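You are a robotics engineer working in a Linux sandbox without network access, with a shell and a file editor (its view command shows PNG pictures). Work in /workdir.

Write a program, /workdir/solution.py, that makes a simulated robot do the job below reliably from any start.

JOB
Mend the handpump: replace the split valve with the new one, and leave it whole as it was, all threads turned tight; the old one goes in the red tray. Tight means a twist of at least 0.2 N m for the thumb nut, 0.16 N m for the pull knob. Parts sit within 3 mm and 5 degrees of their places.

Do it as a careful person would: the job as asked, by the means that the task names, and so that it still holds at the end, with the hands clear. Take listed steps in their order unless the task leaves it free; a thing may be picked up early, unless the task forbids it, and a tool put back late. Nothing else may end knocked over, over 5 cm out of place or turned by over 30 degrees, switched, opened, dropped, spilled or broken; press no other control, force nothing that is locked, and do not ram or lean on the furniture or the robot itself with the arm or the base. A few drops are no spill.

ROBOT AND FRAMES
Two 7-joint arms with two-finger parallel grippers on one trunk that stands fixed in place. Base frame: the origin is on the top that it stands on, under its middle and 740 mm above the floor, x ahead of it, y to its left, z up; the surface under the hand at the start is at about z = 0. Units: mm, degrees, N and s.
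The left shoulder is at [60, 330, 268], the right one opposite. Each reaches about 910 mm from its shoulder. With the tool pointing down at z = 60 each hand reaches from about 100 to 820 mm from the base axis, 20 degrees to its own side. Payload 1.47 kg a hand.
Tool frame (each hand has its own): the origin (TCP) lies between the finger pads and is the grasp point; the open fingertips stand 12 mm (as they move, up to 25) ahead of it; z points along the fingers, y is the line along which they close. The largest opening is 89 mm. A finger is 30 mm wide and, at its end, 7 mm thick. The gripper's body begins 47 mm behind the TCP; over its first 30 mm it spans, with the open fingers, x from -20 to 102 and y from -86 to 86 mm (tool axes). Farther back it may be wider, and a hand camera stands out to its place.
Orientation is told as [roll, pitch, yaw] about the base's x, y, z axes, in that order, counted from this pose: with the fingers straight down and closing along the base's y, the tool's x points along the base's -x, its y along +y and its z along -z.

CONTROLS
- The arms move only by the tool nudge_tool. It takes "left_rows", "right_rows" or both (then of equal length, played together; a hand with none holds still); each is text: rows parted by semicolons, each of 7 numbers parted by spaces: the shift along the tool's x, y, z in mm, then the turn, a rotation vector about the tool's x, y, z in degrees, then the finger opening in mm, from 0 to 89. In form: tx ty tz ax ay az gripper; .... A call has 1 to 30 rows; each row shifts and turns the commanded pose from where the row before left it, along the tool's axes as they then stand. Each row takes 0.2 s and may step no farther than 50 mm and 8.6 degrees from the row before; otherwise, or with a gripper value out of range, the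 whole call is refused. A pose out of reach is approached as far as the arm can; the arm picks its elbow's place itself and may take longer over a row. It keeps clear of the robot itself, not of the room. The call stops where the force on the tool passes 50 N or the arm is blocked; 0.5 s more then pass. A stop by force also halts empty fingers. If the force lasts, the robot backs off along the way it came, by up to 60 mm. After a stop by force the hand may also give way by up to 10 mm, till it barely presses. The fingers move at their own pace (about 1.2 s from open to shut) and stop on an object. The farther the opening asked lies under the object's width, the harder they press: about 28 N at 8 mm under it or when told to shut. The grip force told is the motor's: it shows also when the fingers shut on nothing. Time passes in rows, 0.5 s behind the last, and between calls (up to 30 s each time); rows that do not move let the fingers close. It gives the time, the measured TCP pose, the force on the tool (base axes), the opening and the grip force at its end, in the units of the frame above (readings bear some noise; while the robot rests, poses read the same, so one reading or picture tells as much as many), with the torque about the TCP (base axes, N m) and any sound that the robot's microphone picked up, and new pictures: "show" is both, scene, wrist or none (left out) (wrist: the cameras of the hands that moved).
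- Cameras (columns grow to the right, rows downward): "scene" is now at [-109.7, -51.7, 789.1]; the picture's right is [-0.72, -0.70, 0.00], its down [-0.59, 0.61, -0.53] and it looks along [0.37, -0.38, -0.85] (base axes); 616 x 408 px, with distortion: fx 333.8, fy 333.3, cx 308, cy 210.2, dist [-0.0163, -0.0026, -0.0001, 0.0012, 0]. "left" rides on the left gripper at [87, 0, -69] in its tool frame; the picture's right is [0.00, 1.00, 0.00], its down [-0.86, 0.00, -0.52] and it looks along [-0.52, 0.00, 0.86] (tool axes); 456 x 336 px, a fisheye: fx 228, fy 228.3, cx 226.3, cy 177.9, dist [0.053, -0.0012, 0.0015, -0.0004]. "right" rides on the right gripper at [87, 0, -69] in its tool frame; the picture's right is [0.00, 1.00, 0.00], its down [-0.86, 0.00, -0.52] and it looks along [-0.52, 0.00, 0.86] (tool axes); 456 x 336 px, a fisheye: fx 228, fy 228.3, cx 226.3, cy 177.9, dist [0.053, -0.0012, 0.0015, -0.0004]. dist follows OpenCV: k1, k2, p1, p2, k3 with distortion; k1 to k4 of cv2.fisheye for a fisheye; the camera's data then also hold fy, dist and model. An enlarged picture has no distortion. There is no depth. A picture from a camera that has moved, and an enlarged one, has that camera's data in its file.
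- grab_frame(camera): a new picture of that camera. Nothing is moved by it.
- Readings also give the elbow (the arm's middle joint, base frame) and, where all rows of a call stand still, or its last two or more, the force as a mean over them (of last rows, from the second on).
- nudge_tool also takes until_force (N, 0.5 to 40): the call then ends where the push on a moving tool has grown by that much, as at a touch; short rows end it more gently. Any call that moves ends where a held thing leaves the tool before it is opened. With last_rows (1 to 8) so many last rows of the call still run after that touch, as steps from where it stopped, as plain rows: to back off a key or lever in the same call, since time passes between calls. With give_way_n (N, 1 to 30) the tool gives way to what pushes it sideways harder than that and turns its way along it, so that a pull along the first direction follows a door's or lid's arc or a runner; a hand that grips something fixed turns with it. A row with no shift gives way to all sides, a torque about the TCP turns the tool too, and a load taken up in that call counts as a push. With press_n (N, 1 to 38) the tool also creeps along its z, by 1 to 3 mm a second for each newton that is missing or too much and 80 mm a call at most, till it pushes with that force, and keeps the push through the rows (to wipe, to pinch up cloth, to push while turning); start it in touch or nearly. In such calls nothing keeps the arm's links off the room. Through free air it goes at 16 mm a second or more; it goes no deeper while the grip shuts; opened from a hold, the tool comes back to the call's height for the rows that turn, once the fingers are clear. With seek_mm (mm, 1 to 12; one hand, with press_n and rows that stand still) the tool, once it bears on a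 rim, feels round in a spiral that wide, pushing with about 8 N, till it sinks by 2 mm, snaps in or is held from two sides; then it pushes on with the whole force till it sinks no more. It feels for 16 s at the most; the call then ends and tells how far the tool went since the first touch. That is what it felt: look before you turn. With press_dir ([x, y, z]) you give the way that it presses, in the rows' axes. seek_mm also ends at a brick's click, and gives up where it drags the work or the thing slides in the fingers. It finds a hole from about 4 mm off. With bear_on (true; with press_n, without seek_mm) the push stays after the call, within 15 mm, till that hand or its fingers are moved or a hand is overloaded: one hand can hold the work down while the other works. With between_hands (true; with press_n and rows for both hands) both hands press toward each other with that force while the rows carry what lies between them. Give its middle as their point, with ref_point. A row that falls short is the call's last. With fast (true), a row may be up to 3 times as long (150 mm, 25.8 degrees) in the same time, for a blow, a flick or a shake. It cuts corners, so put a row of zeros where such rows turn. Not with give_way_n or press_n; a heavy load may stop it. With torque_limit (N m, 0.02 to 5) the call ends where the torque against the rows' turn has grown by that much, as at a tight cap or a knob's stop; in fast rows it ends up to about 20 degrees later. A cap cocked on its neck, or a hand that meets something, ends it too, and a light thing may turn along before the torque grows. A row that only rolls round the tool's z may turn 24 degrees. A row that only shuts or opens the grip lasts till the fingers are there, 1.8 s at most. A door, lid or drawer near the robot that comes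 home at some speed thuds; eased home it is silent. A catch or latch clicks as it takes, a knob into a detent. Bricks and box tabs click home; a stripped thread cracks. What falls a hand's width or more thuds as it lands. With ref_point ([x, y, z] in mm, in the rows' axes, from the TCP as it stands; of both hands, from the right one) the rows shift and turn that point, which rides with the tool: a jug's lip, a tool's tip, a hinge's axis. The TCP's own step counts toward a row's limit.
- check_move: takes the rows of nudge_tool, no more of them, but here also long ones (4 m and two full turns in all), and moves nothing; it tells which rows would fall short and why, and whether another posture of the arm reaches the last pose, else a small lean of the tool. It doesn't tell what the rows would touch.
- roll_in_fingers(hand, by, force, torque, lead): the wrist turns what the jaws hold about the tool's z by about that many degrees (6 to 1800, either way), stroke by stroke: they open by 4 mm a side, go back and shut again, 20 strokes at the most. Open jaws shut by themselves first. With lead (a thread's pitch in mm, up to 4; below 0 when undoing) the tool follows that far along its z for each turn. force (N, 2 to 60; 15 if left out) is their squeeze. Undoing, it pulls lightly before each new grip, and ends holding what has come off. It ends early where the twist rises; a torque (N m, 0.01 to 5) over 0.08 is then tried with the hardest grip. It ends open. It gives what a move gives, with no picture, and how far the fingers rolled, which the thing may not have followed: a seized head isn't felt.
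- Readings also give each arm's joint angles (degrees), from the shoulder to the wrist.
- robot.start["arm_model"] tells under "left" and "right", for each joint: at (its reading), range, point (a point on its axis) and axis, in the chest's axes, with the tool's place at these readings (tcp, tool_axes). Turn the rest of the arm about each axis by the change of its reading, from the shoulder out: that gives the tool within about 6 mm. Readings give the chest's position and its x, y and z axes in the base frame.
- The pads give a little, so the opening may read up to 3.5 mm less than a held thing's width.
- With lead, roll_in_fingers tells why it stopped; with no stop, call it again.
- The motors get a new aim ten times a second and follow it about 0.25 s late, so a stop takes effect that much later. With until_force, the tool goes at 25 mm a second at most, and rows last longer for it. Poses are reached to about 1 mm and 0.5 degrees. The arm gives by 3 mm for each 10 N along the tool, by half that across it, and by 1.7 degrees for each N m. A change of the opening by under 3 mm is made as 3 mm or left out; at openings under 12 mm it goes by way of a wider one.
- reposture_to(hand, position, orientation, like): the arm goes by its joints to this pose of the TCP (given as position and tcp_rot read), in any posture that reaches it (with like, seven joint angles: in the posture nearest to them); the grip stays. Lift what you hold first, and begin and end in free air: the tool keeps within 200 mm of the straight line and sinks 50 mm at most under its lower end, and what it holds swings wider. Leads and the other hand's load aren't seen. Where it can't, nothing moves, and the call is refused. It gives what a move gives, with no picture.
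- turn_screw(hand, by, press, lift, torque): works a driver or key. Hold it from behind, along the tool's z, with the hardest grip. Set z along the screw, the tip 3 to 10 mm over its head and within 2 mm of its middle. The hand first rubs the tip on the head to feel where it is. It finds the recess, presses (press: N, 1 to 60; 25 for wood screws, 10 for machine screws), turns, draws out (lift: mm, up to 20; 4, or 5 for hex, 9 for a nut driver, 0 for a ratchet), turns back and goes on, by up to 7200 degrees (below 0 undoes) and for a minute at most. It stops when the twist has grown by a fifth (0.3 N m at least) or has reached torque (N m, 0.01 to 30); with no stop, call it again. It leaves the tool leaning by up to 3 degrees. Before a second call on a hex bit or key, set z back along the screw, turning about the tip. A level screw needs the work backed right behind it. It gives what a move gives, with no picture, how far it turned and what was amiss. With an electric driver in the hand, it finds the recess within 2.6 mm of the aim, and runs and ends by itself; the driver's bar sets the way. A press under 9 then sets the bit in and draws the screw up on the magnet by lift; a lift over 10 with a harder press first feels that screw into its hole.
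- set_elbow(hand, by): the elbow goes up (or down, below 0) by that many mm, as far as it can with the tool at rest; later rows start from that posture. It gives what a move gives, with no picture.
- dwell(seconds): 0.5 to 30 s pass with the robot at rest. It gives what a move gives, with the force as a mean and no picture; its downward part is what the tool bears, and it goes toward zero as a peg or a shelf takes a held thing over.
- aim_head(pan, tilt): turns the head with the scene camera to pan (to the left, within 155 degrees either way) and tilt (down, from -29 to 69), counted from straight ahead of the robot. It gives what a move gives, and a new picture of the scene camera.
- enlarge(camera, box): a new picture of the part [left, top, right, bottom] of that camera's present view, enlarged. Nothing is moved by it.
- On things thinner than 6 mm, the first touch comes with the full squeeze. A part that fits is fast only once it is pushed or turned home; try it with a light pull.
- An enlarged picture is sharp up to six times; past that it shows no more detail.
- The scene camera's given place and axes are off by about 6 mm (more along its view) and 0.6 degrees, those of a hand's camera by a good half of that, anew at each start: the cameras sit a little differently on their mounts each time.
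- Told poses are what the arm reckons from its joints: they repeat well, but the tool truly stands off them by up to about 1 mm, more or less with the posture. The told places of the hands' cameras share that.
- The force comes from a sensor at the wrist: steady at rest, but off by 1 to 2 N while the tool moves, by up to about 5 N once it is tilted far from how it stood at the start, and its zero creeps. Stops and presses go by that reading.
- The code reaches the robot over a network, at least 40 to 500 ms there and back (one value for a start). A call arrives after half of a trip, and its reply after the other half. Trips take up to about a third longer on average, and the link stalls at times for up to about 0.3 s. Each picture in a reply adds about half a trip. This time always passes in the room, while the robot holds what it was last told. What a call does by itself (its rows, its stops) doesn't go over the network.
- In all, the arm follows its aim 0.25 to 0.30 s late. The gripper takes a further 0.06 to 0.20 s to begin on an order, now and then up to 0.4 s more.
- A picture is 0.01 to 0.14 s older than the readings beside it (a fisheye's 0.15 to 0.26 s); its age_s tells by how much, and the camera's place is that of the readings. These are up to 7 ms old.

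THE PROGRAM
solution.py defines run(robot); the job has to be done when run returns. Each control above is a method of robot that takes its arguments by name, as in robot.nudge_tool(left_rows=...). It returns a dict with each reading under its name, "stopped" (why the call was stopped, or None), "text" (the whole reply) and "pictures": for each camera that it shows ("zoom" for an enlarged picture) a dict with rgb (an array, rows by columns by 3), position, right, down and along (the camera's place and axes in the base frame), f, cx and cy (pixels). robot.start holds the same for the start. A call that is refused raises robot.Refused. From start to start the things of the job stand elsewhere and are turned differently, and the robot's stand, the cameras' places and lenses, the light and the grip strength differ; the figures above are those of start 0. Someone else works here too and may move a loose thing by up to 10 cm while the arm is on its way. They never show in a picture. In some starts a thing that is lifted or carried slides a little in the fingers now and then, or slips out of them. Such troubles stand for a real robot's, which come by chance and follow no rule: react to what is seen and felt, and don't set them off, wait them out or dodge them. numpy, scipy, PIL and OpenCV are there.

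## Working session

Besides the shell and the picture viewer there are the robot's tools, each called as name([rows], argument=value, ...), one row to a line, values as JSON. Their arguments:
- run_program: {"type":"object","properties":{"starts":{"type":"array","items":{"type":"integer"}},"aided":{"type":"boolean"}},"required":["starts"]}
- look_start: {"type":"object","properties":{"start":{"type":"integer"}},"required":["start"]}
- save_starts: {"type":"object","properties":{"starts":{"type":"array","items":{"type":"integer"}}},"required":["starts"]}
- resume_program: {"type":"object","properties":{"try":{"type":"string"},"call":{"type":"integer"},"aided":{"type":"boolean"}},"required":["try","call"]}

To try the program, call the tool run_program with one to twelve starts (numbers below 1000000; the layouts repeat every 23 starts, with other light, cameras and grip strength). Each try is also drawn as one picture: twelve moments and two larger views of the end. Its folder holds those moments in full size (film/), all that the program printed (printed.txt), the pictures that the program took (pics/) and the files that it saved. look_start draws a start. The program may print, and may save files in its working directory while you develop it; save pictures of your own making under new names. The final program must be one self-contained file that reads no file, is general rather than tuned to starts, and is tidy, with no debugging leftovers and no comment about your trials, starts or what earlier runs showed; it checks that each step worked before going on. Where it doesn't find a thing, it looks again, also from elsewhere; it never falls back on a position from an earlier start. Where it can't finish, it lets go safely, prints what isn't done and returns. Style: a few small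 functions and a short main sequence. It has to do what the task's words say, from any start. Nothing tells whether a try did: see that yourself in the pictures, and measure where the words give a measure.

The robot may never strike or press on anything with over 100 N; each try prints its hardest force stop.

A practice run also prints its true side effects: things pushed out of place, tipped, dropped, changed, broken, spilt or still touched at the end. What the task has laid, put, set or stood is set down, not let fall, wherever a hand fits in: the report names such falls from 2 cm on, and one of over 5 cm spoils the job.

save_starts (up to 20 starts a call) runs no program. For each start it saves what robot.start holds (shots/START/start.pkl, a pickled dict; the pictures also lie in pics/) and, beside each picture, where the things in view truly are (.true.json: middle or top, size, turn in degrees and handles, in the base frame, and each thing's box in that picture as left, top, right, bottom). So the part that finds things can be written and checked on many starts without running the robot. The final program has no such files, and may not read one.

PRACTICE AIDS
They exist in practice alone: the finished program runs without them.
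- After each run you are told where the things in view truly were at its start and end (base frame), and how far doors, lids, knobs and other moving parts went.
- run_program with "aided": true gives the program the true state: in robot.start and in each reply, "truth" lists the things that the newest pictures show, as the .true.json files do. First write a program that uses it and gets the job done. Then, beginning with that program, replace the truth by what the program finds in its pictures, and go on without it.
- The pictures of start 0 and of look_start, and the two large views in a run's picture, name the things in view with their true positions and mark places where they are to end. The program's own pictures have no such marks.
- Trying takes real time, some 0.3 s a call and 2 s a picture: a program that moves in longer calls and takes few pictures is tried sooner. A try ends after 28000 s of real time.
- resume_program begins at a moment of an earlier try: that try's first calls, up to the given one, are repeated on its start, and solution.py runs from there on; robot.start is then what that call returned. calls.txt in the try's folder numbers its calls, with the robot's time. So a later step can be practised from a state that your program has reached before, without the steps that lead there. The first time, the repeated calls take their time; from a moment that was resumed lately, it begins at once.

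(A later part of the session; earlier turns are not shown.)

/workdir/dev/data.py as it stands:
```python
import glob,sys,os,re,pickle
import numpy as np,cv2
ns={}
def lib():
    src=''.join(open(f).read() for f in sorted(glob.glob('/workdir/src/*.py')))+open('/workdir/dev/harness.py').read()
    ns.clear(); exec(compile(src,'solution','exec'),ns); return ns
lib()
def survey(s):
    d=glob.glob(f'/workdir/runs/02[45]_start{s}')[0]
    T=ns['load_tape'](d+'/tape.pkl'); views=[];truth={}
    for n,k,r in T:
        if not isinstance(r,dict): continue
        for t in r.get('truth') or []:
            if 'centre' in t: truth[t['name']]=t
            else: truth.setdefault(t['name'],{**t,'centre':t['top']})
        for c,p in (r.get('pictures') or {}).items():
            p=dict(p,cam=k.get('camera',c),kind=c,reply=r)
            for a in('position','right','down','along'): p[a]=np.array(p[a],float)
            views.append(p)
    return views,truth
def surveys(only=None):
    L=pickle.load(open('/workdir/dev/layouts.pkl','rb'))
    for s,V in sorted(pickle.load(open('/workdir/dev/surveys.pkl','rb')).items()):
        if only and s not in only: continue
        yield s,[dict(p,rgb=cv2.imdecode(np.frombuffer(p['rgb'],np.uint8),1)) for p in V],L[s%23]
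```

```bash
cd /workdir && cat src/d_job.py | head -c 29000
```

```text
# ---------------------------------------------------------------- the job

class Job:
    def __init__(self, robot):
        self.robot, self.arms = robot, [Arm(robot, side) for side in ("left", "right")]
        self.nuts, self.head, self.barrel, self.fallen, self.old_valve, self.new_valve = new_parts()
        self.pump, self.tray = Thing("pump", 60, ROD_TOP), Thing("tray", 70, 24)
        self.kept_free = Thing("berth for the head", 60, 0)
        self.views, self.false_valves, self.mount, self.bias, self.arm = [], [], np.zeros(6), np.zeros(3), None
        self.held, self.held_shift, self.held_turn = None, 0, 0

    # ---- getting about

    def route(self, goal, *beyond):
        """A level way to over the goal, as low as leaves room: straight round, or turning the hand out in front."""
        arm = self.arm
        front = [arm.facing(arm.base + (330, 0), arm.aim[2], arm.wrist_angle(pose)) for pose in (arm.aim, goal)]
        for stops in ([], front):
            way = np.vstack([arm.aim, arm.arc([*stops, at_height(goal, arm.aim[2])], 35)])
            for z in np.arange(max(arm.aim[2], goal[2]), 490, 10):
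                way[:, 2] = z
                if self.bench.room(way, arm.base, self.held).min() > 14:
                    break
            if arm.reaches([*way[:-1:len(way) // 25 + 1], way[-1], goal, *beyond]):
                return way
        return None

    def travel(self, goal):
        """Go up as far as the way needs, across, and gently down to the pose."""
        arm, way = self.arm, self.route(goal)
        require(way is not None, "the arm finds no way there")
        arm.fly([*arm.line(way[0], 30), *way[1:]])
        if apart(goal, arm.base) < 230 and goal[2] < 150:
            arm.tuck_elbow()
        elif abs(arm.joints[2]) > 25:
            arm.raise_elbow()
        require(way[0, 2] < goal[2] + 1 or not arm.feel(goal, 6, 10), "something is in the hand's way")

    def rate(self, poses, sweep=0, room=None):
        """Poses are better the more room they leave and the less they wind the wrist."""
        if room is None:
            beneath = [thing for thing in self.bench.things if apart(thing.place, poses[0]) < thing.radius]
            room = self.bench.room(poses, self.arm.base, self.held, beneath)
        wrist = abs(self.arm.wrist_angle(poses)) + sweep
        return np.minimum(room, 35) - 0.08 * wrist - 3 * np.maximum(wrist - 135, 0)

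    def choose(self, poses, scores):
        """The best of the poses that the arm can reach from above."""
        for _ in range(40):
            pose = poses[np.argmax(scores)]
            if scores.max() > -np.inf and self.route(pose) is not None:
                return pose
            scores = np.where((apart(poses, pose) < 20) & (abs(wrap(poses[:, 3] - pose[3])) < 10), -np.inf, scores)
        raise Trouble("the arm cannot reach the place")

    def hover(self, place, z, wrist=None):
        """Bring the camera over a place, higher up where the hand has no room."""
        poses = np.array([self.arm.facing(place, z + up, angle) for up in (0, 50, 100, 150) for angle in range(-120, 121, 20)])
        room = self.bench.room(poses, self.arm.base, self.held)
        wish = 0.6 * (poses[:, 2] - z) + (0 if wrist is None else abs(self.arm.wrist_angle(poses) - wrist))
        self.travel(self.choose(poses, self.rate(poses, room=room) - wish - 200 * (room < 5)))

    # ---- looking

    def close_up(self, point, span):
        """An enlarged picture from the hand of what lies within the span round a point."""
        side = self.arm.side
        frame = self.robot.grab_frame(camera=side)["pictures"][side]
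        pixels = project(frame, point + span * np.c_[heading(np.arange(0, 360, 45)), np.zeros(8)])
        box = np.clip(np.r_[pixels.min(0), pixels.max(0)], 0, frame["rgb"].shape[1::-1] * 2)
        zoom = self.robot.enlarge(camera=side, box=box.astype(int).tolist())["pictures"]["zoom"]
        return remounted(tinted(zoom), self.mount, self.bias)

    def look_round(self):
        """Pictures of the whole table, from other places on each call. The left arm's shoulder needs room to swing out."""
        radius = 420 - len(self.views) % 30 * 4
        self.arms[1].swing_out(radius, -15)
        for arm, angles in zip(self.arms, ((-50, -20), (55, 20, -15, -50, -90))):
            for angle in angles:
                arm.swing_out(radius, angle)
                if angle in (angles[0], angles[-1]):
                    arm.raise_elbow()
                self.views.append(tinted(self.robot.grab_frame(camera=arm.side)["pictures"][arm.side]))
        self.views += [tinted(self.robot.aim_head(pan=pan, tilt=64)["pictures"]["scene"]) for pan in (55, -55, 0)]

    def rest(self, arm):
        """Swing an arm out to its side, as far as its shoulder, which bulges to its right, stays clear."""
        angles = np.linspace(bearing(arm.pose[:2] - arm.base), 90 * np.sign(arm.base[1]), 12)
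        clear = self.bench.at(self.bench.to_tall, arm.base + 100 * heading(angles - 90)) > 75
        arm.swing_out(360, angles[max(np.argmin(np.r_[clear, False]) - 1, 0)])
        arm.raise_elbow()

    def survey(self):
        """Map the table, pick the arm that has the most room, and measure the pump and the new valve with it."""
        self.look_round()
        bench = self.bench = Bench(self.views[-20:])
        self.pump.place, self.pump.yaw = bench.find(GREEN, (165, 88))
        self.tray.place, self.tray.yaw = bench.find(RED, (120, 96))
        posts = [(0, 0), *(arm.base for arm in self.arms)]
        ruled_out = [(place, 65) for place in (self.pump.place, *posts)] + [(place, 40) for place in self.false_valves[-2:]]
        self.new_valve.place = bench.find_valve(self.pump.place, ruled_out)
        bench.things = [self.pump, self.tray, self.new_valve]
        bench.mark_tall([(self.pump.place, 110), (self.tray.place, 90), (self.new_valve.place, 45), *((post, 100) for post in posts)])
        self.idle = max(self.arms, key=lambda arm: min(apart(thing.place, arm.base) for thing in bench.things))
        self.arm, = (arm for arm in self.arms if arm is not self.idle)
        self.rest(self.idle)
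        self.measure_pump()
        if not self.finds(self.new_valve):
            self.false_valves.append(self.new_valve.place)
            raise Trouble("the new valve is not seen")
        self.kept_free.place = np.r_[self.berth(self.head)[:2], 0]
        bench.things.append(self.kept_free)

    def measure_pump(self):
        self.mount, views = np.zeros(6), []
        for wrist in (-100, 0, 100):
            self.hover(self.pump.place, 270, wrist)
            views.append(self.close_up(self.pump.place + (0, 0, 160), 85))
        pump, self.mount = fit_pump(views, np.r_[self.pump.place[:2], self.pump.yaw])
        pump[2] = spout_side([remounted(view, self.mount) for view in views], pump)
        self.set_seats(pump)
        for part in (*self.nuts, self.head, self.barrel, self.old_valve, self.new_valve):
            self.check_grips(part)
        for part in (*self.nuts, self.head, self.barrel, self.old_valve):
            part.place = np.r_[part.seat[:2], NUT_HOME if part in self.nuts else part.seat[2]]
            part.yaw, part.untouched = pump[2], True
            self.bench.things.append(part)

    def set_seats(self, pump):
        self.pump.place, self.pump.yaw = np.r_[pump[:2], 0], pump[2]
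        for part, along, z in ((self.nuts[0], ROD_SPAN, THREAD_START), (self.nuts[1], -ROD_SPAN, THREAD_START),
                               (self.head, 0, 43), (self.barrel, 0, 28), (self.old_valve, 0, 24), (self.new_valve, 0, 24)):
            part.seat = np.r_[on_pump(pump, along), z]

    def trust_feel(self):
        """The fingers have felt where the rods stand; that corrects the pump's place and what the camera sees."""
        first, second = (nut.seat[:2] for nut in self.nuts)
        self.bias[:2] += (first + second) / 2 - self.pump.place[:2]
        self.set_seats(np.r_[(first + second) / 2, bearing(first - second)])

    def check_grips(self, part):
        """Keep those ways to hold the part in the pump that the arm reaches with room to spare, the best first."""
        sweep = np.r_[0, 0, 0, SWEEP if part in self.nuts else 0]
        poses = part.poses(part.seat, self.pump.yaw + np.array(part.grips))
        scores = self.rate(poses, sweep[3])
        good = [i for i in np.argsort(-scores) if self.route(poses[i], poses[i] + sweep, poses[i] - sweep) is not None]
        require(good, f"the arm cannot reach the {part.name}")
        part.grips = [part.grips[i] for i in good if scores[i] > scores[good[0]] - 12]

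    def sights(self, part, place):
        """Look for a part at a place from close by, and note just where it is if it is there."""
        with suppress(Trouble):
            require(self.bench.at(self.bench.to_tall, place[None]) > 15, "something tall stands there")
            if apart(place, part.seat) < 30:
                place = part.seat
                self.travel(part.poses(place + (0, 0, 70), [self.pump.yaw + part.grips[0]])[0])
            else:
                self.hover(place, place[2] + part.hold + 70)
            view = self.close_up(place + (0, 0, part.rings[0][1]), part.rings[0][0] + 22)
            found, score = find_rings(view, place, [(radius, place[2] + z) for radius, z in part.rings], 12, 0.4)
            if score > part.likeness:
                part.place = np.r_[found, place[2]]
                if part is self.new_valve:
                    part.yaw = valve_yaw(view, part.place)
                return True
        return False

    def guesses(self, part):
        """Where to look for a part: where it was, then where wider views from several sides show its like."""
        last, tried = part.place, [thing.place for thing in self.bench.things if isinstance(thing, Part) and thing is not part]
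        yield last
        for wrist in (0, 100, -100):
            with suppress(Trouble):
                self.hover(last, 340, wrist)
                view = self.close_up(np.r_[last[:2], part.rings[0][1]], 170)
                tried.append(np.r_[find_rings(view, last, part.rings, 150, 1.2, tried)[0], 0])
                yield tried[-1]

    def finds(self, part):
        return any(self.sights(part, place) for place in self.guesses(part))

    def locate(self, thing, colour, size):
        """Look for an oblong thing by its colour, round where it was, till it is seen from right above."""
        for wrist, z in ((None, 260), (None, 260), (90, 380), (None, 260), (-90, 380), (None, 260)):
            self.hover(thing.place, z, wrist)
            view = remounted(tinted(self.robot.grab_frame(camera=self.arm.side)["pictures"][self.arm.side]), self.mount)
            xs, ys = np.add.outer(thing.place[:2], np.arange(-z, z, 3.0) * 0.8)
            image = likeness(fused([view], xs, ys, 22), colour)
            place, yaw, contrast = find_patch(image, xs, ys, size)
            near = apart(place, thing.place) < 20
            if contrast > 0.25:
                thing.place, thing.yaw = np.r_[place, 0], yaw
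                if near:
                    return
        raise Trouble(f"the {thing.name} is not seen")

    # ---- taking and leaving parts

    def grips_it(self, part):
        return abs(self.arm.width - part.width) < 3.5

    def take(self, part):
        self.arm.jaws(part.gap + 12)
        if not part.untouched and not self.finds(part):
            require(part is self.barrel, f"the {part.name} is not seen")
            self.recover_barrel()
        part.untouched, in_pump = False, apart(part.place, part.seat) < 8
        if in_pump and part in self.nuts:
            self.unscrew(part)
        elif in_pump:
            self.grasp(part, part.poses(part.seat, [self.pump.yaw + part.grips[0]])[0], part.gap)
        else:
            self.grasp(part, self.grip_pose(part, range(0, 360, 20)), part.gap + 12)
        self.hold(part, part.seat if in_pump else part.place)
        if part is self.head:
            self.lift_head(in_pump)
        else:
            self.arm.level(self.arm.aim[2] + 15, 4)

    def grip_pose(self, part, other_yaws=()):
        """How to take a part from the table: as it goes into the pump if possible, and off its middle close to the arm's base."""
        poses = part.poses(part.place, np.r_[part.yaw + np.array(part.grips), other_yaws])
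        outward = heading(bearing(part.place[:2] - self.arm.base)) * np.clip(184 - apart(part.place, self.arm.base), 0, 10)
        poses[:, :2] += heading(poses[:, 3]) * (heading(poses[:, 3]) @ outward)[:, None]
        return self.choose(poses, self.rate(poses) - 25 * (np.arange(len(poses)) >= len(part.grips)))

    def grasp(self, part, pose, opening):
        arm = self.arm
        arm.jaws(opening)
        self.travel(pose + (0, 0, 30, 0))
        arm.centre(pose + (0, 0, 30, 0))
        arm.feel(pose, 6, 4)
        require(arm.pose[2] < pose[2] + 8, f"the fingers hit something at the {part.name}")
        arm.jaws(part.width - 10)

    def hold(self, part, place):
        """Note how the part at this place sits in the fingers."""
        require(self.grips_it(part), f"the fingers missed the {part.name}")
        self.held, self.held_turn = part, self.arm.pose[3] - part.yaw
        self.held_shift = (place[:2] - self.arm.pose[:2]) @ heading(self.arm.pose[3])

    def recover_barrel(self):
        """Find the barrel by its colour; if it lies on its side, take it round its middle and stand it up."""
        barrel, fallen = self.barrel, self.fallen
        fallen.place = barrel.place
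        self.locate(fallen, BRASS, (78, 52))
        barrel.place = fallen.place
        if not self.sights(barrel, fallen.place):
            self.grasp(fallen, self.grip_pose(fallen), 89)
            self.hold(fallen, fallen.place)
            self.park(fallen)
            require(self.finds(barrel), "the barrel does not stand up")

    def stand_up(self, pose):
        """Tip the fallen barrel till it rests steeply on the rim of one end, and let it settle."""
        arm = self.arm
        self.travel(pose + (0, 0, 50, 0))
        arm.tip(65)
        require(arm.feel(pose - (0, 0, 5, 0), 3), "the barrel does not touch down")
        self.held, self.barrel.place = None, np.r_[arm.pose[:2], 0]
        arm.jaws(89)
        arm.fly(arm.line(arm.aim + np.r_[50 * heading(pose[3]), 100, 0], 20))
        arm.tip(0)

    def lift_head(self, in_pump):
        """The head, the gasket and the guide plate come along on the plunger."""
        empty = self.arm.bears()
        self.arm.level(350 if in_pump else 185, 5)
        require(self.arm.bears() - empty > 4.5, "the head does not hang on the plunger")

    def let_go(self, z):
        part, arm = self.held, self.arm
        require(self.grips_it(part), f"the {part.name} has slipped out")
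        part.place = np.r_[arm.pose[:2] + self.held_shift * heading(arm.pose[3]), z]
        part.yaw, self.held = arm.pose[3] - self.held_turn, None
        arm.jaws(part.gap)
        arm.level(z + max(part.height, part.stalk) + 43, 15)

    def set_down(self, pose):
        self.travel(pose + (0, 0, 15, 0))
        require(self.arm.feel(pose - (0, 0, 12, 0), 4), f"the {self.held.name} does not touch down")
        self.let_go(pose[2] - self.held.hold)

    def berth(self, part):
        """A pose that stands the part on bare wood and leaves room for the work to come."""
        bench, arm = self.bench, self.arm
        spots = bench.cells[::3, ::3][bench.to_edge[::3, ::3] > min(part.radius, 35) + 22]
        clear = (abs(apart(spots, arm.base) - 410) < 195) & (apart(spots, self.idle.base) > 250) & (spots[:, 0] > 80)
        yaws = [self.pump.yaw + part.grips[0]] if part is self.head else range(0, 360, 30)
        poses = np.vstack([part.poses(spots[clear & (apart(spots, (0, 0)) > part.radius + 150)], yaw) for yaw in yaws])
        if part is self.fallen:
            behind = poses[:, :2] + 200 * heading(poses[:, 3])
            robot_gap = np.min([apart(behind, place) for place in ((0, 0), arm.base, self.idle.base)], 0)
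            poses = poses[(abs(abs(arm.wrist_angle(poses)) - 90) < 20) & (robot_gap > 220)]
        room = bench.room(poses, arm.base, part, [self.kept_free] if part is self.head else [self.barrel] if part is self.fallen else [])
        require((room > 8).any(), f"there is no room for the {part.name}")
        crowding = sum(np.maximum(part.radius + (115 if part.height > 30 else 80) - apart(poses, thing.place), 0)
                       for thing in (self.pump, self.tray, self.new_valve) if thing is not part)
        crowding += np.maximum(250 - apart(poses, arm.base), 0) + 0.5 * np.maximum(350 - apart(poses, self.idle.base), 0)
        scores = self.rate(poses, room=room) + 0.4 * np.minimum(bench.at(bench.to_edge, poses), 80) - 0.6 * crowding
        return self.choose(poses[room > 8], (scores - 0.05 * apart(poses, arm.pose))[room > 8])

    def park(self, part):
        pose = self.berth(part)
        try:
            (self.stand_up if part is self.fallen else self.set_down)(pose)
        except Trouble:
            if self.grips_it(part):
                self.bench.things.append(Thing("something in the way", 40, 30, np.r_[pose[:2], 0]))
            raise

    def discard(self, part):
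        """Lay the held part in the tray, off its middle if that is easier to reach."""
        self.locate(self.tray, RED, (120, 96))
        tray = np.r_[self.tray.place[:2], self.tray.yaw]
        spots = np.array([np.r_[on_pump(tray, along, across), 4] for along in (0, -20, 20) for across in (0, -9, 9)])
        poses = np.vstack([part.poses(spots, yaw) for yaw in range(0, 360, 20)])
        cramped = np.maximum(205 - apart(poses, self.arm.base), 0) + np.maximum(250 - apart(poses, self.idle.base), 0)
        self.set_down(self.choose(poses, self.rate(poses) - 0.5 * apart(poses, tray) - 2 * cramped))
        self.locate(self.tray, RED, (120, 96))
        require(apart(part.place, self.tray.place) < 40, f"the {part.name} is not in the tray")

    # ---- putting the pump together

    def insert(self, part, force=8):
        """Lower the held part to its seat, feeling round for it if need be."""
        arm, grips = self.arm, np.array(part.grips)
        grip = grips[np.argmin(abs(wrap(grips - self.held_turn)))]
        if abs(wrap(grip - self.held_turn)) < 5:
            grip = self.held_turn
        require(grip == self.held_turn or part is not self.new_valve, "the valve is held the wrong way round")
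        require(abs(self.held_shift) < 4, f"the {part.name} is held off its middle")
        pose, = part.poses(part.seat, [self.pump.yaw + grip])
        pose[:2] -= self.held_shift * heading(pose[3])
        self.travel(pose + (0, 0, 20, 0))
        arm.centre(pose + (0, 0, 20, 0))
        arm.feel(pose - (0, 0, 5, 0), force)
        if arm.pose[2] > pose[2] + 3:
            arm.seek()
        require(abs(arm.pose[2] - pose[2]) < 3, f"the {part.name} does not go to its seat")
        self.let_go(part.seat[2])

    def fit_valve(self, valve):
        self.insert(valve)
        require(self.finds(valve), "the valve is not seen")
        require(apart(valve.place, valve.seat) < 2.5 and abs(wrap(valve.yaw - self.pump.yaw)) < 4.5, "the valve sits askew")

    def thread_head(self, head):
        """Hang the head over the rods by what its holes show and lower it; tells whether the rods went through."""
        arm = self.arm
        arm.level(345, 5)
        for _ in range(3):
            weight, ears = arm.bears(), arm.pose[:3] + (0, 0, EAR_TOP - head.hold)
            guess = np.r_[ears[:2], arm.pose[3] - self.held_turn]
            seen = np.mean([ear_holes(self.close_up(ears, 75), guess, ears[2]) for _ in range(2)], 0)
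            self.held_turn, error = arm.pose[3] - seen[2], np.r_[head.seat[:2] - seen[:2], 0, wrap(self.pump.yaw - seen[2])]
            arm.centre(arm.pose + error)
            if np.linalg.norm(error) < 1.2:
                break
        upper, lower = at_height(arm.pose, 310), np.r_[0.65 * arm.pose[:2] + 0.35 * head.seat[:2], 275, arm.pose[3]]
        return all(not arm.feel(goal, 3) and arm.bears() > weight - 2 for goal in (upper, lower))

    def fit_head(self, head):
        """Lower the head onto the barrel, push the plunger down upright, and try the knob's thread."""
        arm, home = self.arm, head.seat[2] + head.hold
        self.travel(np.r_[head.seat[:2], 345, self.pump.yaw + self.held_turn])
        require(any(self.thread_head(head) for _ in range(4)), "the head catches on the rods")
        arm.feel(at_height(arm.aim, home + HEAD_RISE - 5), 4)
        require(arm.pose[2] < home + HEAD_RISE + 6, "the head does not sit on the barrel")
        axis = head.seat[:2] - self.held_shift * heading(arm.pose[3])
        arm.centre(np.r_[axis, arm.pose[2:]])
        arm.feel(at_height(arm.aim, home), 12)
        require(arm.pose[2] < home + 8, "the plunger does not go down")
        unwound, tight = arm.aim.copy(), self.wind(KNOB_TWIST, 60)
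        arm.play([arm.aim + (0, 0, 0, min(wrap(unwound[3] - arm.aim[3]), 8))])
        self.let_go(head.seat[2])
        require(tight, "the knob does not get tight")

    def gauge(self, nut):
        """Feel the nut's height with the fingertips astride its rod; end with the open jaws round it."""
        arm = self.arm
        over, = nut.poses(np.r_[nut.seat[:2], THREAD_START + 18], [self.pump.yaw + nut.grips[0]])
        arm.jaws(nut.gap)
        if apart(arm.pose, over) > 5:
            self.travel(over)
        arm.centre(over)
        arm.jaws(14)
        require(arm.feel(over - (0, 0, 20, 0), 3), f"the {nut.name} is not felt on its rod")
        arm.play([arm.aim - (0, 0, 1.5, 0)] * 2)
        nut.home = nut.home or arm.pose[2]
        nut.place[2] = NUT_HOME + arm.pose[2] - nut.home
        arm.play([arm.aim + (0, 0, 5, 0)] * 2, [14, nut.gap])
        require(not arm.feel(at_height(over, nut.place[2] + nut.hold), 6, 4), f"the fingers hit something at the {nut.name}")

    def stroke(self, nut, sense, pace=20, **options):
        """Let the nut go, go back, grip it and turn it: undoing with sense 1, under a light pull; else under a light push."""
        arm = self.arm
        start, = nut.poses(np.r_[nut.seat[:2], nut.place[2]], [self.pump.yaw + nut.grips[0] - sense * SWEEP])
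        back = start + np.outer(np.linspace(1, 0, 5), (0, 0, 0, wrap(arm.aim[3] - start[3])))
        arm.play([arm.aim, arm.aim, *back, start], [arm.grip] + [nut.gap] * 6 + [nut.width - 10])
        self.feel_rod(nut)
        angles = sense * np.arange(pace, 2 * SWEEP + 1, pace)
        stopped = arm.play(start + (0, 0, 1.5 * sense, 0) + np.outer(angles, (0, 0, PITCH / 360, 1)), **options)
        self.feel_rod(nut)
        if not stopped:
            arm.aim[:3] += 0.3 * (arm.pose[:3] - GIVE * arm.force - arm.aim[:3])
        nut.place[2] = np.clip(nut.place[2] + PITCH * wrap(arm.pose[3] - start[3]) / 360, NUT_HOME - 2, THREAD_START)
        return stopped

    def feel_rod(self, nut):
        """Jaws that are shut on a nut have its rod midway between them."""
        require(self.grips_it(nut), f"the fingers missed the {nut.name}")
        across = heading(self.arm.pose[3] + 90)
        nut.seat[:2] += 0.3 * across * (across @ (self.arm.pose[:2] - nut.seat[:2]))
        nut.place[:2] = nut.seat[:2]

    def unscrew(self, nut):
        self.gauge(nut)
        for _ in range(50):
            self.stroke(nut, 1)
            loose = nut.place[2] > THREAD_START - 1.5 and self.arm.force[2] > -2
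            if loose and not self.arm.feel(self.arm.aim + (0, 0, 5, 0), 5, 1):
                return
        raise Trouble(f"the {nut.name} does not come off")

    def wind(self, twist, most):
        """Turn on clockwise in small steps; tells whether the twist rose to this much."""
        for _ in range(int(most / 2)):
            if self.arm.twist >= twist:
                break
            self.arm.play([self.arm.aim - (0, 0, 0, 2)] * 2)
        return self.arm.twist >= twist

    def start_nut(self, nut):
        """Screw the nut on till it stands just over the guide plate, which one nut alone would tip."""
        self.insert(nut, 4)
        for _ in range(5):
            self.gauge(nut)
            if nut.place[2] < NUT_HOME + 0.8:
                return
            for _ in range(int(min(nut.place[2] - NUT_HOME - 0.3, 6) / (PITCH * 2 * SWEEP / 360))):
                require(not (self.stroke(nut, -1, torque_limit=0.25) and self.wind(0.2, 8)), f"the {nut.name} binds")
        raise Trouble(f"the {nut.name} does not run down")

    def tighten(self, nut, twist):
        self.gauge(nut)
        tight = any(self.stroke(nut, -1, 4, torque_limit=0.8 * twist + 0.04) and self.wind(twist, 8) for _ in range(20))
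        self.arm.jaws(nut.gap)
        require(tight and abs(nut.place[2] - NUT_HOME) < 2.5, f"the {nut.name} does not get tight in its place")

    # ---- steps and their upsets

    def shift(self, part, put):
        if self.held and (self.held is not part or put not in (self.park, self.discard)):
            self.park(self.held)
        if not self.held:
            self.take(part)
        put(part)

    def take_stock(self):
        """After an upset: a part that has left the fingers is to be looked for below them."""
        part, arm = self.held, self.arm
        if part and not self.grips_it(part):
            part = self.barrel if part is self.fallen else part
            over_seat = apart(arm.pose, part.seat) < 8
            part.place, self.held = np.r_[arm.pose[:2], part.seat[2] * over_seat], None
        if arm and not self.held and arm.grip < arm.width + 2:
            arm.jaws(min(arm.width + 10, 89))
            arm.level(arm.aim[2] + 50, 10)
        if arm and arm.pitch:
            arm.level(200, 10)
            arm.tip(0)

    def manage(self, name, step, *args):
        """Do a step, in up to eight tries."""
        for _ in range(8):
            try:
                self.take_stock()
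                step(*args)
                return True
            except (Trouble, self.robot.Refused) as trouble:
                print(f"{name}: {trouble}")
        return False

    def withdraw(self):
        if self.held:
            self.park(self.held)
        if self.arm:
            self.travel(self.arm.facing(self.arm.pose, 430, 0))

    def lower_here(self):
        """The last resort: lower what is held till it rests on something, and let it go."""
        if self.held:
            self.arm.feel(at_height(self.arm.aim, self.held.hold - 5), 4, 4)
            self.let_go(self.arm.pose[2] - self.held.hold)


def run(robot):
    job = Job(robot)
    first, second = job.nuts
    steps = [("find the pump, the new valve and the tray", job.survey),
             ("take off the first nut", job.shift, first, job.park),
             ("take off the second nut", job.shift, second, job.park),
             ("note where the rods were felt", job.trust_feel),
             ("lift off the head", job.shift, job.head, job.park),
             ("lift out the barrel", job.shift, job.barrel, job.park),
             ("put the split valve in the tray", job.shift, job.old_valve, job.discard),
             ("put in the new valve", job.shift, job.new_valve, job.fit_valve),
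             ("put back the barrel", job.shift, job.barrel, job.insert),
             ("put back the head", job.shift, job.head, job.fit_head),
             ("run down the second nut", job.shift, second, job.start_nut),
             ("run down the first nut", job.shift, first, job.start_nut),
             ("make the first nut snug", job.tighten, first, 0.12),
             ("tighten the second nut", job.tighten, second, NUT_TWIST),
             ("tighten the first nut", job.tighten, first, NUT_TWIST),
             ("try the second nut again", job.tighten, second, NUT_TWIST)]
    while steps and job.manage(*steps[0]):
        steps.pop(0)
    if not job.manage("clear the hand", job.withdraw):
        job.manage("let go", job.lower_here)
    print("Not done: " + "; ".join(name for name, *_ in steps) if steps else "The pump is mended.")
```

```bash
cd /workdir && ls && ls dev | head -80 && cat mk2.sh lg.sh dev/harness.py dev/log.py | head -120 && cat dev/x2.py | head -80
```

```text
dev
lg.sh
lib_show.py
mk.sh
mk2.sh
mont.py
pics
runs
shots
solution.py
src
src_old1
start0
t1.py
view
allow.py
base.py
benches.pkl
c1.py
c10.py
c11.py
c12.py
c13.py
c14.py
c15.py
c16.py
c17.py
c18.py
c19.py
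c2.py
c20.py
c21.py
c22.py
c23.py
c24.py
c25.py
c26.py
c27.py
c28.py
c3.py
c4.py
c5.py
c6.py
c7.py
c8.py
c9.py
data.py
e1.py
e10.py
e11.py
e12.py
e13.py
e14.py
e15.py
e16.py
e17.py
e18.py
e19.py
e2.py
e3.py
e4.py
e5.py
e6.py
e7.py
e8.py
e9.py
ed.py
harness.py
heads.pkl
layouts.pkl
log.py
maps.pkl
mock.py
moved.py
pic.py
replay.py
solution_028.py
src_027
src_028
src_037
surveys.pkl
tp.py
x1.py
x2.py
x3.py
#!/bin/bash
# usage: mk2.sh extra.py  -> solution.py = src/*.py + harness + extra
cat src/*.py dev/harness.py "$@" > solution.py
#!/bin/bash
# usage: lg.sh RUNFOLDER [pattern to drop]
grep -v "${2:-stroke\|travel}" runs/$1/log.txt | grep -v "> stops so far: [0-9]*\(, the hardest at [0-9]* N\)\?$" | cut -c1-210


# ==== development harness ====
import pickle, time, os
class Tape:
    """records every call; can replay the first N calls of an earlier tape"""
    def __init__(s, robot, replay=None):
        s._r=robot; s.log=[]; s.old=[]; s.last_truth=[]; s.t=0
        s.Refused=getattr(robot,'Refused',Exception)
        if replay:
            path,n=replay
            s.old=load_tape(path); s.old=s.old if n is None else s.old[:n+1]
            s.start=s.old[0][2]
        else: s.start=dict(robot.start)
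        s.f=open('tape.pkl','wb') if robot is not None else None
        s._keep('start',{},s.start)
    def _keep(s,name,k,r):
        s.log.append(name)
        if isinstance(r,dict):
            s.t=r.get('t',s.t)
            if r.get('truth') is not None: s.last_truth=r['truth']
        if s.f:
            if isinstance(r,dict) and r.get('pictures'):
                r=dict(r); r['pictures']={c:{**p,'rgb':cv2.imencode('.png',p['rgb'])[1].tobytes()} for c,p in r['pictures'].items()}
            pickle.dump((name,k,r),s.f); s.f.flush()
    def __getattr__(s,name):
        def call(**k):
            i=len(s.log)
            if i<len(s.old):
                n,k0,r=s.old[i]
                if n!=name: raise SystemError(f'replay differs at call {i}: {n} vs {name}')
            else:
                if s._r is None: raise EOFError('tape ended')
                try: r=getattr(s._r,name)(**k)
                except s._r.Refused as e: r='refused:'+str(e)
            s._keep(name,k,r)
            if isinstance(r,str): raise s.Refused(r)
            return r
        return call
def load_tape(path):
    out=[]
    with open(path,'rb') as f:
        while True:
            try: n,k,r=pickle.load(f)
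            except EOFError: return out
            if isinstance(r,dict) and r.get('pictures'):
                for p in r['pictures'].values(): p['rgb']=cv2.imdecode(np.frombuffer(p['rgb'],np.uint8),1)
            out.append((n,k,r))
# ---- development logging
REPLAY=None
_run=run
TAPE=None
def _truth(name):
    key={'first':'thumb nut','secon':'thumb nut','head':'pull knob','barre':'pump barrel','split':'split valve','new v':'new valve'}[name[:5]]
    return [t for t in getattr(TAPE,'last_truth',[]) if t['name']==key]
def _p(*a):
    print('%6.1f #%d'%(TAPE.t,len(TAPE.log)-1),*[np.round(x,2 if np.abs(x).max()<2 else 1) if isinstance(x,(np.ndarray,float)) else x for x in a],file=LOG,flush=True)
def _hook(cls,name,after):
    f=getattr(cls,name)
    def g(self,*a,**k):
        try: r=f(self,*a,**k)
        except Trouble as e:
            _p('!!',name,e); raise
        after(self,r,*a,**k); return r
    setattr(cls,name,g)
_fr=find_rings
LAST={}
def find_rings(view,guess,rings,reach,cell,taken=()):
    r=_fr(view,guess,rings,reach,cell,taken); LAST['r']=r
    if reach>8 and reach!=18: _p('   rings',len(rings),reach,r[0],r[0]-guess[:2],round(float(r[1]),2))
    return r
def _loc(s,r,part,*a):
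    if not r: return _p('not seen',part.name,a[0])
    ts=[t for t in _truth(part.name) if 'centre' in t]
    if ts:
        t=min(ts,key=lambda t:apart(t['centre'],part.place)); _p('locate',part.name,part.place,'err',part.place[:2]-t['centre'][:2],'yaw',round(wrap(part.yaw)),t['yaw'],'tilt',t['tilt'])
    else: _p('locate',part.name,part.place)
_hook(Job,'sights',_loc)
_hook(Job,'measure_pump',lambda s,r:_p('pump',s.arm.side,s.pump.place,float(s.pump.yaw),'mount',s.mount,[p.grips for p in(*s.nuts,s.head,s.barrel)]))
_hook(Job,'measure_pump',lambda s,r:s.robot.aim_head(pan=float(bearing(s.pump.place[:2]+(110,0))),tilt=62))
_hook(Job,'trust_feel',lambda s,r:_p('felt',s.pump.place,float(s.pump.yaw),s.bias))
_hook(Job,'rest',lambda s,r,a:_p('rest',a.side,a.pose))
_hook(Job,'locate',lambda s,r,t,*a:_p('patch',t.name,t.place,t.yaw,[(x['centre'],x['yaw'],x.get('tilt')) for x in getattr(TAPE,'last_truth',[]) if x['name']==('red tray' if t is s.tray else 'pump barrel') and 'centre' in x]))
_hook(Job,'stand_up',lambda s,r,p:_p('stood up',p))
_hook(Arm,'tip',lambda s,r,p:_p(' tip',p,s.pose,s.lean,'J',np.round(s.joints)))
_hook(Arm,'tuck_elbow',lambda s,r:_p(' tuck',np.round(s.joints)))
_hook(Job,'take',lambda s,r,p:_p('took',p.name,s.arm.pose,'w',s.arm.width,'shift',float(s.held_shift),'F',s.arm.force))
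_lg=Job.let_go
def _let(s,z):
    _p('let go',s.held.name,s.arm.pose,'dz',float(s.arm.pose[2]-z-s.held.hold),'w',s.arm.width,'F',s.arm.force,'phi',round(s.arm.wrist_angle(s.arm.pose))); _lg(s,z)
Job.let_go=_let
_hook(Job,'stroke',lambda s,r,n,sense,*a,**k:_p('  stroke',sense,float(n.place[2]),'yaw',round(wrap(s.arm.pose[3]-s.pump.yaw-n.grips[0])),'F',s.arm.force,'T',float(s.arm.twist),'w',s.arm.width,'STOP' if r else ''))
_hook(Job,'gauge',lambda s,r,n:_p(' gauge',n.name,round(float(n.place[2]-NUT_HOME),2),float(n.home)))
_hook(Job,'thread_head',lambda s,r,n:_p(' thread_head',r,s.arm.pose[:2]-n.seat[:2]))
_hook(Job,'wind',lambda s,r,*a:_p(' wind',a,r,float(s.arm.twist),float(s.arm.pose[3])))
_hook(Job,'travel',lambda s,r,g,*a:_p(' travel',g,'J',np.round(s.arm.joints)))
_hook(Arm,'feel',lambda s,r,g,f,*a:_p('  feel',float(g[2]),f,r,float(s.pose[2]),'F',s.force) if r or f<6 else 0)
_hook(Arm,'bears',lambda s,r:_p('  bears',float(r)))
_hook(Arm,'seek',lambda s,r:_p(' SEEK',s.pose))
_note=Arm.note
def _n(s,r):
    x=[l for l in r.get('text','').split('\n') if l and not l.startswith(('t:','left_','right_','chest','head pan','left joints','right joints','stops so far')) and 'the torque grew' not in l and 'the force on the tool changed' not in l and not l.endswith('can: row 1')]
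    if x and TAPE and len(TAPE.log)>1: _p('   >',' / '.join(x)[:260])
    return _note(s,r)
Arm.note=_n
def run(robot):
    global TAPE,LOG
    LOG=open('log.txt','w'); TAPE=Tape(robot,REPLAY); T=time.time()
    _run(TAPE); print('sim',round(TAPE.t),'real',round(time.time()-T),'calls',len(TAPE.log))
def restore(robot,folder,side,pump,mount,places):
    """a Job as it was in an earlier try"""
    job=Job(robot); T=load_tape('/workdir/runs/'+folder+'/tape.pkl')
    job.views=[tinted(list(r['pictures'].values())[0]) for n,k,r in T[:40] if n in('grab_frame','aim_head')][:10]
    job.look_round=lambda:0; job.rest=lambda a:0; job.finds=lambda p:1
    def mp():
        job.mount=np.array(mount); job.set_seats(np.array(pump))
        for part in (*job.nuts,job.head,job.barrel,job.old_valve,job.new_valve): job.check_grips(part)
        for part in (*job.nuts,job.head,job.barrel,job.old_valve):
            part.place=part.seat.copy(); part.yaw=pump[2]; part.untouched=True; job.bench.things.append(part)
    job.measure_pump=mp; job.survey(); del job.finds
    for part,p in zip((*job.nuts,job.head),places): part.place=np.r_[p,0.]; part.untouched=False
    job.kept_free.place=job.head.place
    return job
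def drop(job,h,v=0):
    arm=job.arm; pose=job.berth(job.barrel); job.travel(pose+(0,0,h,0))
    d=np.r_[v*heading(pose[3]),0,0]
    arm.play([arm.aim+d*k for k in (1,2,3,3)],[41.5,62,62,62]); arm.jaws(41.5)
    r=TAPE.aim_head(pan=-25,tilt=60); _p('DROPPED',[(t['centre'],t['tilt'],t['yaw']) for t in _truth('barrel') if 'centre' in t])
def _run(robot):
    job=restore(robot,'028_start23','right',[176.7,-205.1,-45.],[2.7,.6,-.2,-.1,.2,.1],[(528.9,-320.4),(564.6,-151.9),(446,-209)])
    b=job.barrel
    print(job.manage('take',job.take,b))
    for h,v in ((40,8),(60,12),(40,15)):
        drop(job,h,v)
        print(job.manage('take again',job.shift,b,lambda p:0))
    print(job.manage('insert',job.shift,b,job.insert))
```

```bash
cd /workdir && cat dev/tp.py dev/pic.py dev/ed.py | head -90; ls runs 2>/dev/null | tail -30; ls -d */ | head -30
```

```text
import sys,glob; sys.path.insert(0,'/workdir/dev')
from data import *
d=glob.glob('/workdir/runs/'+sys.argv[1])[0]; a,b=int(sys.argv[2]),int(sys.argv[3]); side=sys.argv[4] if len(sys.argv)>4 else 'right'
for i,(n,k,r) in enumerate(ns['load_tape'](d+'/tape.pkl')):
    if a<=i<=b:
        if isinstance(r,dict) and side+'_position' in r:
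            rows=k.get(side+'_rows','')
            print(i,n[:5],len(rows.split(';')),{x:y for x,y in k.items() if 'rows' not in x},r['t'],r[side+'_position'],r[side+'_tcp_rot'],'F',r[side+'_contact_force'],'T',r[side+'_ft_torque'][2],'w',r[side+'_width'],(r['stopped'] or '')[:70])
        else: print(i,n,str(r.get('text') if isinstance(r,dict) else r)[:200].replace('\n',' '))
import sys; sys.path.insert(0,'/workdir/dev')
from data import *
# usage: pic.py COLS SIZE run:call[,call] ...
cols,size=int(sys.argv[1]),int(sys.argv[2]); ims=[]
for a in sys.argv[3:]:
    d,idx=a.split(':'); T=ns['load_tape']('/workdir/runs/'+d+'/tape.pkl')
    for i in idx.split(','):
        p=list(T[int(i)][2]['pictures'].values())[0]['rgb']; k=size/max(p.shape[:2])
        im=np.zeros((size,size,3),np.uint8); q=cv2.resize(p,None,fx=k,fy=k)[:size,:size]; im[:q.shape[0],:q.shape[1]]=q
        ims.append(cv2.putText(im,d[9:]+':'+i,(3,16),0,.55,(255,255,0),1))
while len(ims)%cols: ims.append(ims[0]*0)
cv2.imwrite('/workdir/view/a.png',np.vstack([np.hstack(ims[i:i+cols]) for i in range(0,len(ims),cols)])[...,::-1])
def sub(f,*pairs):
    f='/workdir/'+f; s=open(f).read()
    for a,b in zip(pairs[::2],pairs[1::2]):
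        assert s.count(a)==1,(f,a,s.count(a)); s=s.replace(a,b)
    open(f,'w').write(s)
def between(f,a,b,new):
    """replace from a up to (not including) b"""
    f='/workdir/'+f; s=open(f).read(); assert s.count(a)==1,(a,s.count(a)); i=s.index(a); j=s.index(b,i+1) if b else len(s)
    open(f,'w').write(s[:i]+new+s[j:])
037_start35
037_start37
037_start39
037_start43
037_start44
037_start45
038_start48
038_start49
038_start52
038_start57
038_start58
038_start59
038_start61
038_start64
038_start65
038_start66
038_start67
038_start68
039_start57
039_start71
039_start72
039_start75
039_start81
039_start82
039_start84
039_start87
039_start88
039_start89
039_start90
039_start91
dev/
pics/
runs/
shots/
src/
src_old1/
start0/
view/
```

```bash
cd /workdir && ls runs/039_start81 && cat runs/039_start81/printed.txt | head -30 && ./lg.sh 039_start81 'stroke' | head -230 | tail -150
```

```text
calls.txt
film
film.png
log.txt
pics
printed.txt
solution.py
tape.pkl
put in the new valve: the fingers missed the new valve
put in the new valve: the new valve is held off its middle
The pump is mended.
sim 1619 real 1795 calls 845
 763.1 #386    > the right forearm leant on something, up to 49 N / hardest press of base, trunk or arm so far: 69 N / stopped in row 7 (right hand): the arm was blocked (forearm on something outside); the comm
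 765.2 #387    > the right forearm leant on something, up to 65 N / hardest press of base, trunk or arm so far: 69 N / stopped in row 4 (right hand): the arm was blocked (forearm on something outside); the comm
 766.9 #388    > the right forearm leant on something, up to 47 N / hardest press of base, trunk or arm so far: 69 N / stopped in row 5 (right hand): the arm was blocked (forearm on something outside); the comm
 768.8 #389    > the right forearm leant on something, up to 51 N / hardest press of base, trunk or arm so far: 69 N / stopped in row 3 (right hand): the arm was blocked (forearm on something outside); the comm
 771.1 #390    > the right forearm leant on something, up to 46 N / hardest press of base, trunk or arm so far: 69 N / stopped in row 4 (right hand): the arm was blocked (forearm on something outside); the comm
 773.3 #391    > the right forearm leant on something, up to 47 N / hardest press of base, trunk or arm so far: 69 N / stopped in row 4 (right hand): the arm was blocked (forearm on something outside); the comm
 774.7 #392    > the right forearm leant on something, up to 50 N / hardest press of base, trunk or arm so far: 69 N / stopped in row 4 (right hand): the arm was blocked (forearm on something outside); the comm
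 777.2 #393    > the right forearm leant on something, up to 31 N / hardest press of base, trunk or arm so far: 69 N
 778.9 #394    > hardest press of base, trunk or arm so far: 69 N
 780.8 #395    > hardest press of base, trunk or arm so far: 69 N
 780.8 #395 took new valve [ -15.  -173.4   50.6  -36.2] w 15.6 shift 8.8 F [ 0.7  0.4 -1. ]
 787.9 #398    > hardest press of base, trunk or arm so far: 69 N
 789.4 #399    > hardest press of base, trunk or arm so far: 69 N
 791.1 #400    > hardest press of base, trunk or arm so far: 69 N
 798.5 #401    > hardest press of base, trunk or arm so far: 69 N
 798.5 #401  travel [ 468. -296.   50.  180.] J [ 50.  11. -44. 141.  15.  32.  -6.]
 801.7 #402    > hardest press of base, trunk or arm so far: 69 N
 803.0 #403    > hardest press of base, trunk or arm so far: 69 N
 803.0 #403   feel 23.0 4 True 34.8 F [ 0.7  0.2 -0.2]
 803.0 #403 let go new valve [ 467.7 -294.3   34.8 -179.9] dz -0.2 w 15.6 F [ 0.7  0.2 -0.2] phi -5
 804.5 #404    > hardest press of base, trunk or arm so far: 69 N
 806.0 #405    > hardest press of base, trunk or arm so far: 69 N
 807.5 #406    > hardest press of base, trunk or arm so far: 69 N
 809.6 #409    > hardest press of base, trunk or arm so far: 69 N
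 810.6 #410    > hardest press of base, trunk or arm so far: 69 N
 810.6 #410  travel [ 458.9 -294.3  105.   185.1] J [ 51.  -3. -46. 141.  -3.  40.   2.]
 810.6 #412    rings 3 12 [ 458.3 -293.6] [-0.58  0.69] 0.79
 810.6 #412 locate new valve [ 458.3 -293.6    0. ]
 812.4 #414    > hardest press of base, trunk or arm so far: 69 N
 813.6 #416    > hardest press of base, trunk or arm so far: 69 N
 814.6 #417    > hardest press of base, trunk or arm so far: 69 N
 817.2 #418    > hardest press of base, trunk or arm so far: 69 N
 817.2 #418  travel [ 458.3 -293.6   65.   186. ] J [ 51.   6. -45. 143.   7.  33.  -6.]
 818.1 #419    > hardest press of base, trunk or arm so far: 69 N
 819.0 #420    > hardest press of base, trunk or arm so far: 69 N
 819.9 #421    > hardest press of base, trunk or arm so far: 69 N
 820.8 #422    > hardest press of base, trunk or arm so far: 69 N
 823.5 #423    > hardest press of base, trunk or arm so far: 69 N
 825.2 #424    > hardest press of base, trunk or arm so far: 69 N
 827.1 #425    > hardest press of base, trunk or arm so far: 69 N
 827.1 #425 took new valve [ 457.9 -294.    50.4 -173.8] w 15.6 shift 0.2 F [ 0.6  0.4 -1. ]
 832.8 #427    > hardest press of base, trunk or arm so far: 69 N
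 839.2 #428    > hardest press of base, trunk or arm so far: 69 N
 839.2 #428  travel [ 180.2   29.7   79.  -483. ] J [ 81.  -2. -10. 146.  -0.  35.  14.]
 840.1 #429    > hardest press of base, trunk or arm so far: 69 N
 841.1 #430    > hardest press of base, trunk or arm so far: 69 N
 845.7 #431    > hardest press of base, trunk or arm so far: 69 N
 847.6 #432    > hardest press of base, trunk or arm so far: 69 N
 847.6 #432   feel 54.0 8 True 58.2 F [0.4 0.  0.2]
 847.6 #432 let go new valve [ 180.7   30.    58.2 -123. ] dz -0.8 w 15.6 F [0.4 0.  0.2] phi -14
 849.1 #433    > hardest press of base, trunk or arm so far: 69 N
 850.6 #434    > hardest press of base, trunk or arm so far: 69 N
 853.1 #436    > hardest press of base, trunk or arm so far: 69 N
 857.2 #437    > hardest press of base, trunk or arm so far: 69 N
 857.2 #437  travel [ 180.1   29.5  129.  -123.2] J [ 78.  -9.  -6. 144.  -1.  45.  15.]
 857.2 #439    rings 3 12 [179.9  29.5] [-0.19 -0.09] 0.79
 857.2 #439 locate new valve [179.9  29.5  24. ]
 859.2 #440    > hardest press of base, trunk or arm so far: 69 N
 861.3 #441    > hardest press of base, trunk or arm so far: 69 N
 863.2 #442    > hardest press of base, trunk or arm so far: 69 N
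 866.4 #445    > hardest press of base, trunk or arm so far: 69 N
 867.4 #446    > hardest press of base, trunk or arm so far: 69 N
 870.9 #447    > hardest press of base, trunk or arm so far: 69 N
 870.9 #447  travel [ 384.3 -128.9  146.   211.8] J [ 60. -12. -28. 142.  -7.  48.   6.]
 870.9 #449    rings 2 12 [ 384.5 -128.7] [0.26 0.18] 0.89
 870.9 #449 locate barrel [ 384.5 -128.7    0. ]
 872.6 #451    > hardest press of base, trunk or arm so far: 69 N
 873.9 #453    > hardest press of base, trunk or arm so far: 69 N
 874.9 #454    > hardest press of base, trunk or arm so far: 69 N
 877.4 #455    > hardest press of base, trunk or arm so far: 69 N
 877.4 #455  travel [ 384.5 -128.7  106.   210.1] J [ 60.  -6. -29. 145.  -4.  40.   5.]
 878.3 #456    > hardest press of base, trunk or arm so far: 69 N
 881.0 #457    > hardest press of base, trunk or arm so far: 69 N
 882.8 #458    > hardest press of base, trunk or arm so far: 69 N
 884.7 #459    > hardest press of base, trunk or arm so far: 69 N
 884.7 #459 took barrel [ 385.  -128.6   90.6 -149.9] w 52.1 shift 0.31 F [ 0.7  0.4 -3. ]
 889.2 #461    > hardest press of base, trunk or arm so far: 69 N
 895.6 #462    > hardest press of base, trunk or arm so far: 69 N
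 895.6 #462  travel [ 180.3   29.8  124.  -483.2] J [ 78.  -8.  -6. 144.  -2.  44.  16.]
 896.5 #463    > hardest press of base, trunk or arm so far: 69 N
 897.4 #464    > hardest press of base, trunk or arm so far: 69 N
 898.4 #465    > hardest press of base, trunk or arm so far: 69 N
 899.2 #466    > hardest press of base, trunk or arm so far: 69 N
 903.6 #467    > hardest press of base, trunk or arm so far: 69 N
 905.3 #468    > hardest press of base, trunk or arm so far: 69 N
 905.3 #468   feel 99.0 8 True 104.2 F [ 0.7  0.3 -3.1]
 905.3 #468 let go barrel [ 180.5   29.6  104.2 -122.9] dz 0.2 w 52.1 F [ 0.7  0.3 -3.1] phi -14
 906.8 #469    > hardest press of base, trunk or arm so far: 69 N
 908.5 #470    > hardest press of base, trunk or arm so far: 69 N
 910.0 #471    > hardest press of base, trunk or arm so far: 69 N
 912.1 #472    > hardest press of base, trunk or arm so far: 69 N
 913.4 #473    > hardest press of base, trunk or arm so far: 69 N
 918.1 #476    > hardest press of base, trunk or arm so far: 69 N
 918.1 #476  travel [ 300.3 -260.5  235.   196.1] J [ 45. -51. -22. 153. -18.  76.  19.]
 918.1 #478    rings 3 12 [ 303.7 -258.3] [3.4 2.2] 0.47
 918.1 #478 locate head [ 303.7 -258.3    0. ]
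 919.8 #480    > hardest press of base, trunk or arm so far: 69 N
 921.9 #482    > hardest press of base, trunk or arm so far: 69 N
 924.4 #483    > hardest press of base, trunk or arm so far: 69 N
 924.4 #483  travel [ 303.7 -258.3  195.   539.5] J [ 40. -47. -21. 158. -17.  68.  32.]
 925.3 #484    > hardest press of base, trunk or arm so far: 69 N
 926.2 #485    > hardest press of base, trunk or arm so far: 69 N
 927.1 #486    > hardest press of base, trunk or arm so far: 69 N
 928.0 #487    > hardest press of base, trunk or arm so far: 69 N
 930.8 #488    > hardest press of base, trunk or arm so far: 69 N
 932.7 #489    > hardest press of base, trunk or arm so far: 69 N
 934.0 #490    > hardest press of base, trunk or arm so far: 69 N
 934.0 #490   bears 0.12
 935.9 #491    > hardest press of base, trunk or arm so far: 69 N
 937.2 #492    > hardest press of base, trunk or arm so far: 69 N
 937.2 #492   bears 9.0
 937.2 #492 took head [ 303.5 -258.5  184.8  179.5] w 39.1 shift -0.06 F [ 0.4  0.6 -9. ]
 942.6 #494    > hardest press of base, trunk or arm so far: 69 N
 943.7 #495    > hardest press of base, trunk or arm so far: 69 N
 943.7 #495  travel [ 180.1   29.5  345.  -540.2] J [ 55. -20.  14. 117.   5.  82.  67.]
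 944.6 #496    > hardest press of base, trunk or arm so far: 69 N
 945.9 #497    > hardest press of base, trunk or arm so far: 69 N
 945.9 #497   bears 9.0
 945.9 #499    rings 4 12 [167.9  33.1] [-12.5   3.6] 0.36
 945.9 #499    rings 4 12 [167.9  32.7] [-12.5   3.2] 0.39
 945.9 #499    rings 4 12 [169.6  31.6] [-10.8   2.1] 0.37
 945.9 #499    rings 4 12 [172.1  31.3] [-8.3  1.8] 0.28
 945.9 #499    rings 4 12 [174.4  30.7] [-6.   1.2] 0.36
 945.9 #499    rings 4 12 [175.4  30.3] [-5.   0.8] 0.41
 945.9 #499    rings 4 12 [176.8  29.9] [-3.6  0.4] 0.35
 945.9 #499    rings 4 12 [189.7  28.5] [ 9.3 -1. ] 0.4
 945.9 #499    rings 4 12 [188.1  28.9] [ 7.7 -0.6] 0.41
 945.9 #499    rings 4 12 [185.3  29. ] [ 4.9 -0.5] 0.56
 945.9 #499    rings 4 12 [184.6  29.1] [ 4.2 -0.4] 0.71
 945.9 #499    rings 4 12 [184.1  29.3] [ 3.7 -0.2] 0.56
 945.9 #499    rings 4 12 [180.9  29.8] [0.54 0.27] 0.37
 945.9 #499    rings 4 12 [189.3  28.7] [ 8.9 -0.8] 0.41
 945.9 #499    rings 4 12 [177.4  29.2] [-3.  -0.3] 0.36
 945.9 #499    rings 4 12 [175.5  29. ] [-4.9 -0.5] 0.41
 945.9 #499    rings 4 12 [173.9  29. ] [-6.5 -0.5] 0.41
 945.9 #499    rings 4 12 [172.2  28.7] [-8.2 -0.8] 0.37
 945.9 #499    rings 4 12 [169.8  28.3] [-10.6  -1.2] 0.36
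 945.9 #499    rings 4 12 [167.9  28.1] [-12.5  -1.4] 0.43
 945.9 #499    rings 4 12 [167.9  27.9] [-12.5  -1.6] 0.34
 945.9 #499    rings 4 12 [187.5  42. ] [ 7.1 12.5] 0.2
 945.9 #499    rings 4 12 [189.3  42. ] [ 8.9 12.5] 0.26
 945.9 #499    rings 4 12 [177.4  35.2] [-3.   5.7] 0.19
 945.9 #499    rings 4 12 [175.9  34.4] [-4.5  4.9] 0.26
 945.9 #501    rings 4 12 [167.9  33.1] [-12.5   3.6] 0.36
 945.9 #501    rings 4 12 [167.9  32.7] [-12.5   3.2] 0.4
 945.9 #501    rings 4 12 [169.6  31.7] [-10.8   2.2] 0.38
 945.9 #501    rings 4 12 [172.1  31.3] [-8.3  1.8] 0.28
 945.9 #501    rings 4 12 [174.4  30.7] [-6.   1.2] 0.36
 945.9 #501    rings 4 12 [175.4  30.3] [-5.   0.8] 0.41
 945.9 #501    rings 4 12 [176.7  29.8] [-3.7  0.3] 0.35
```

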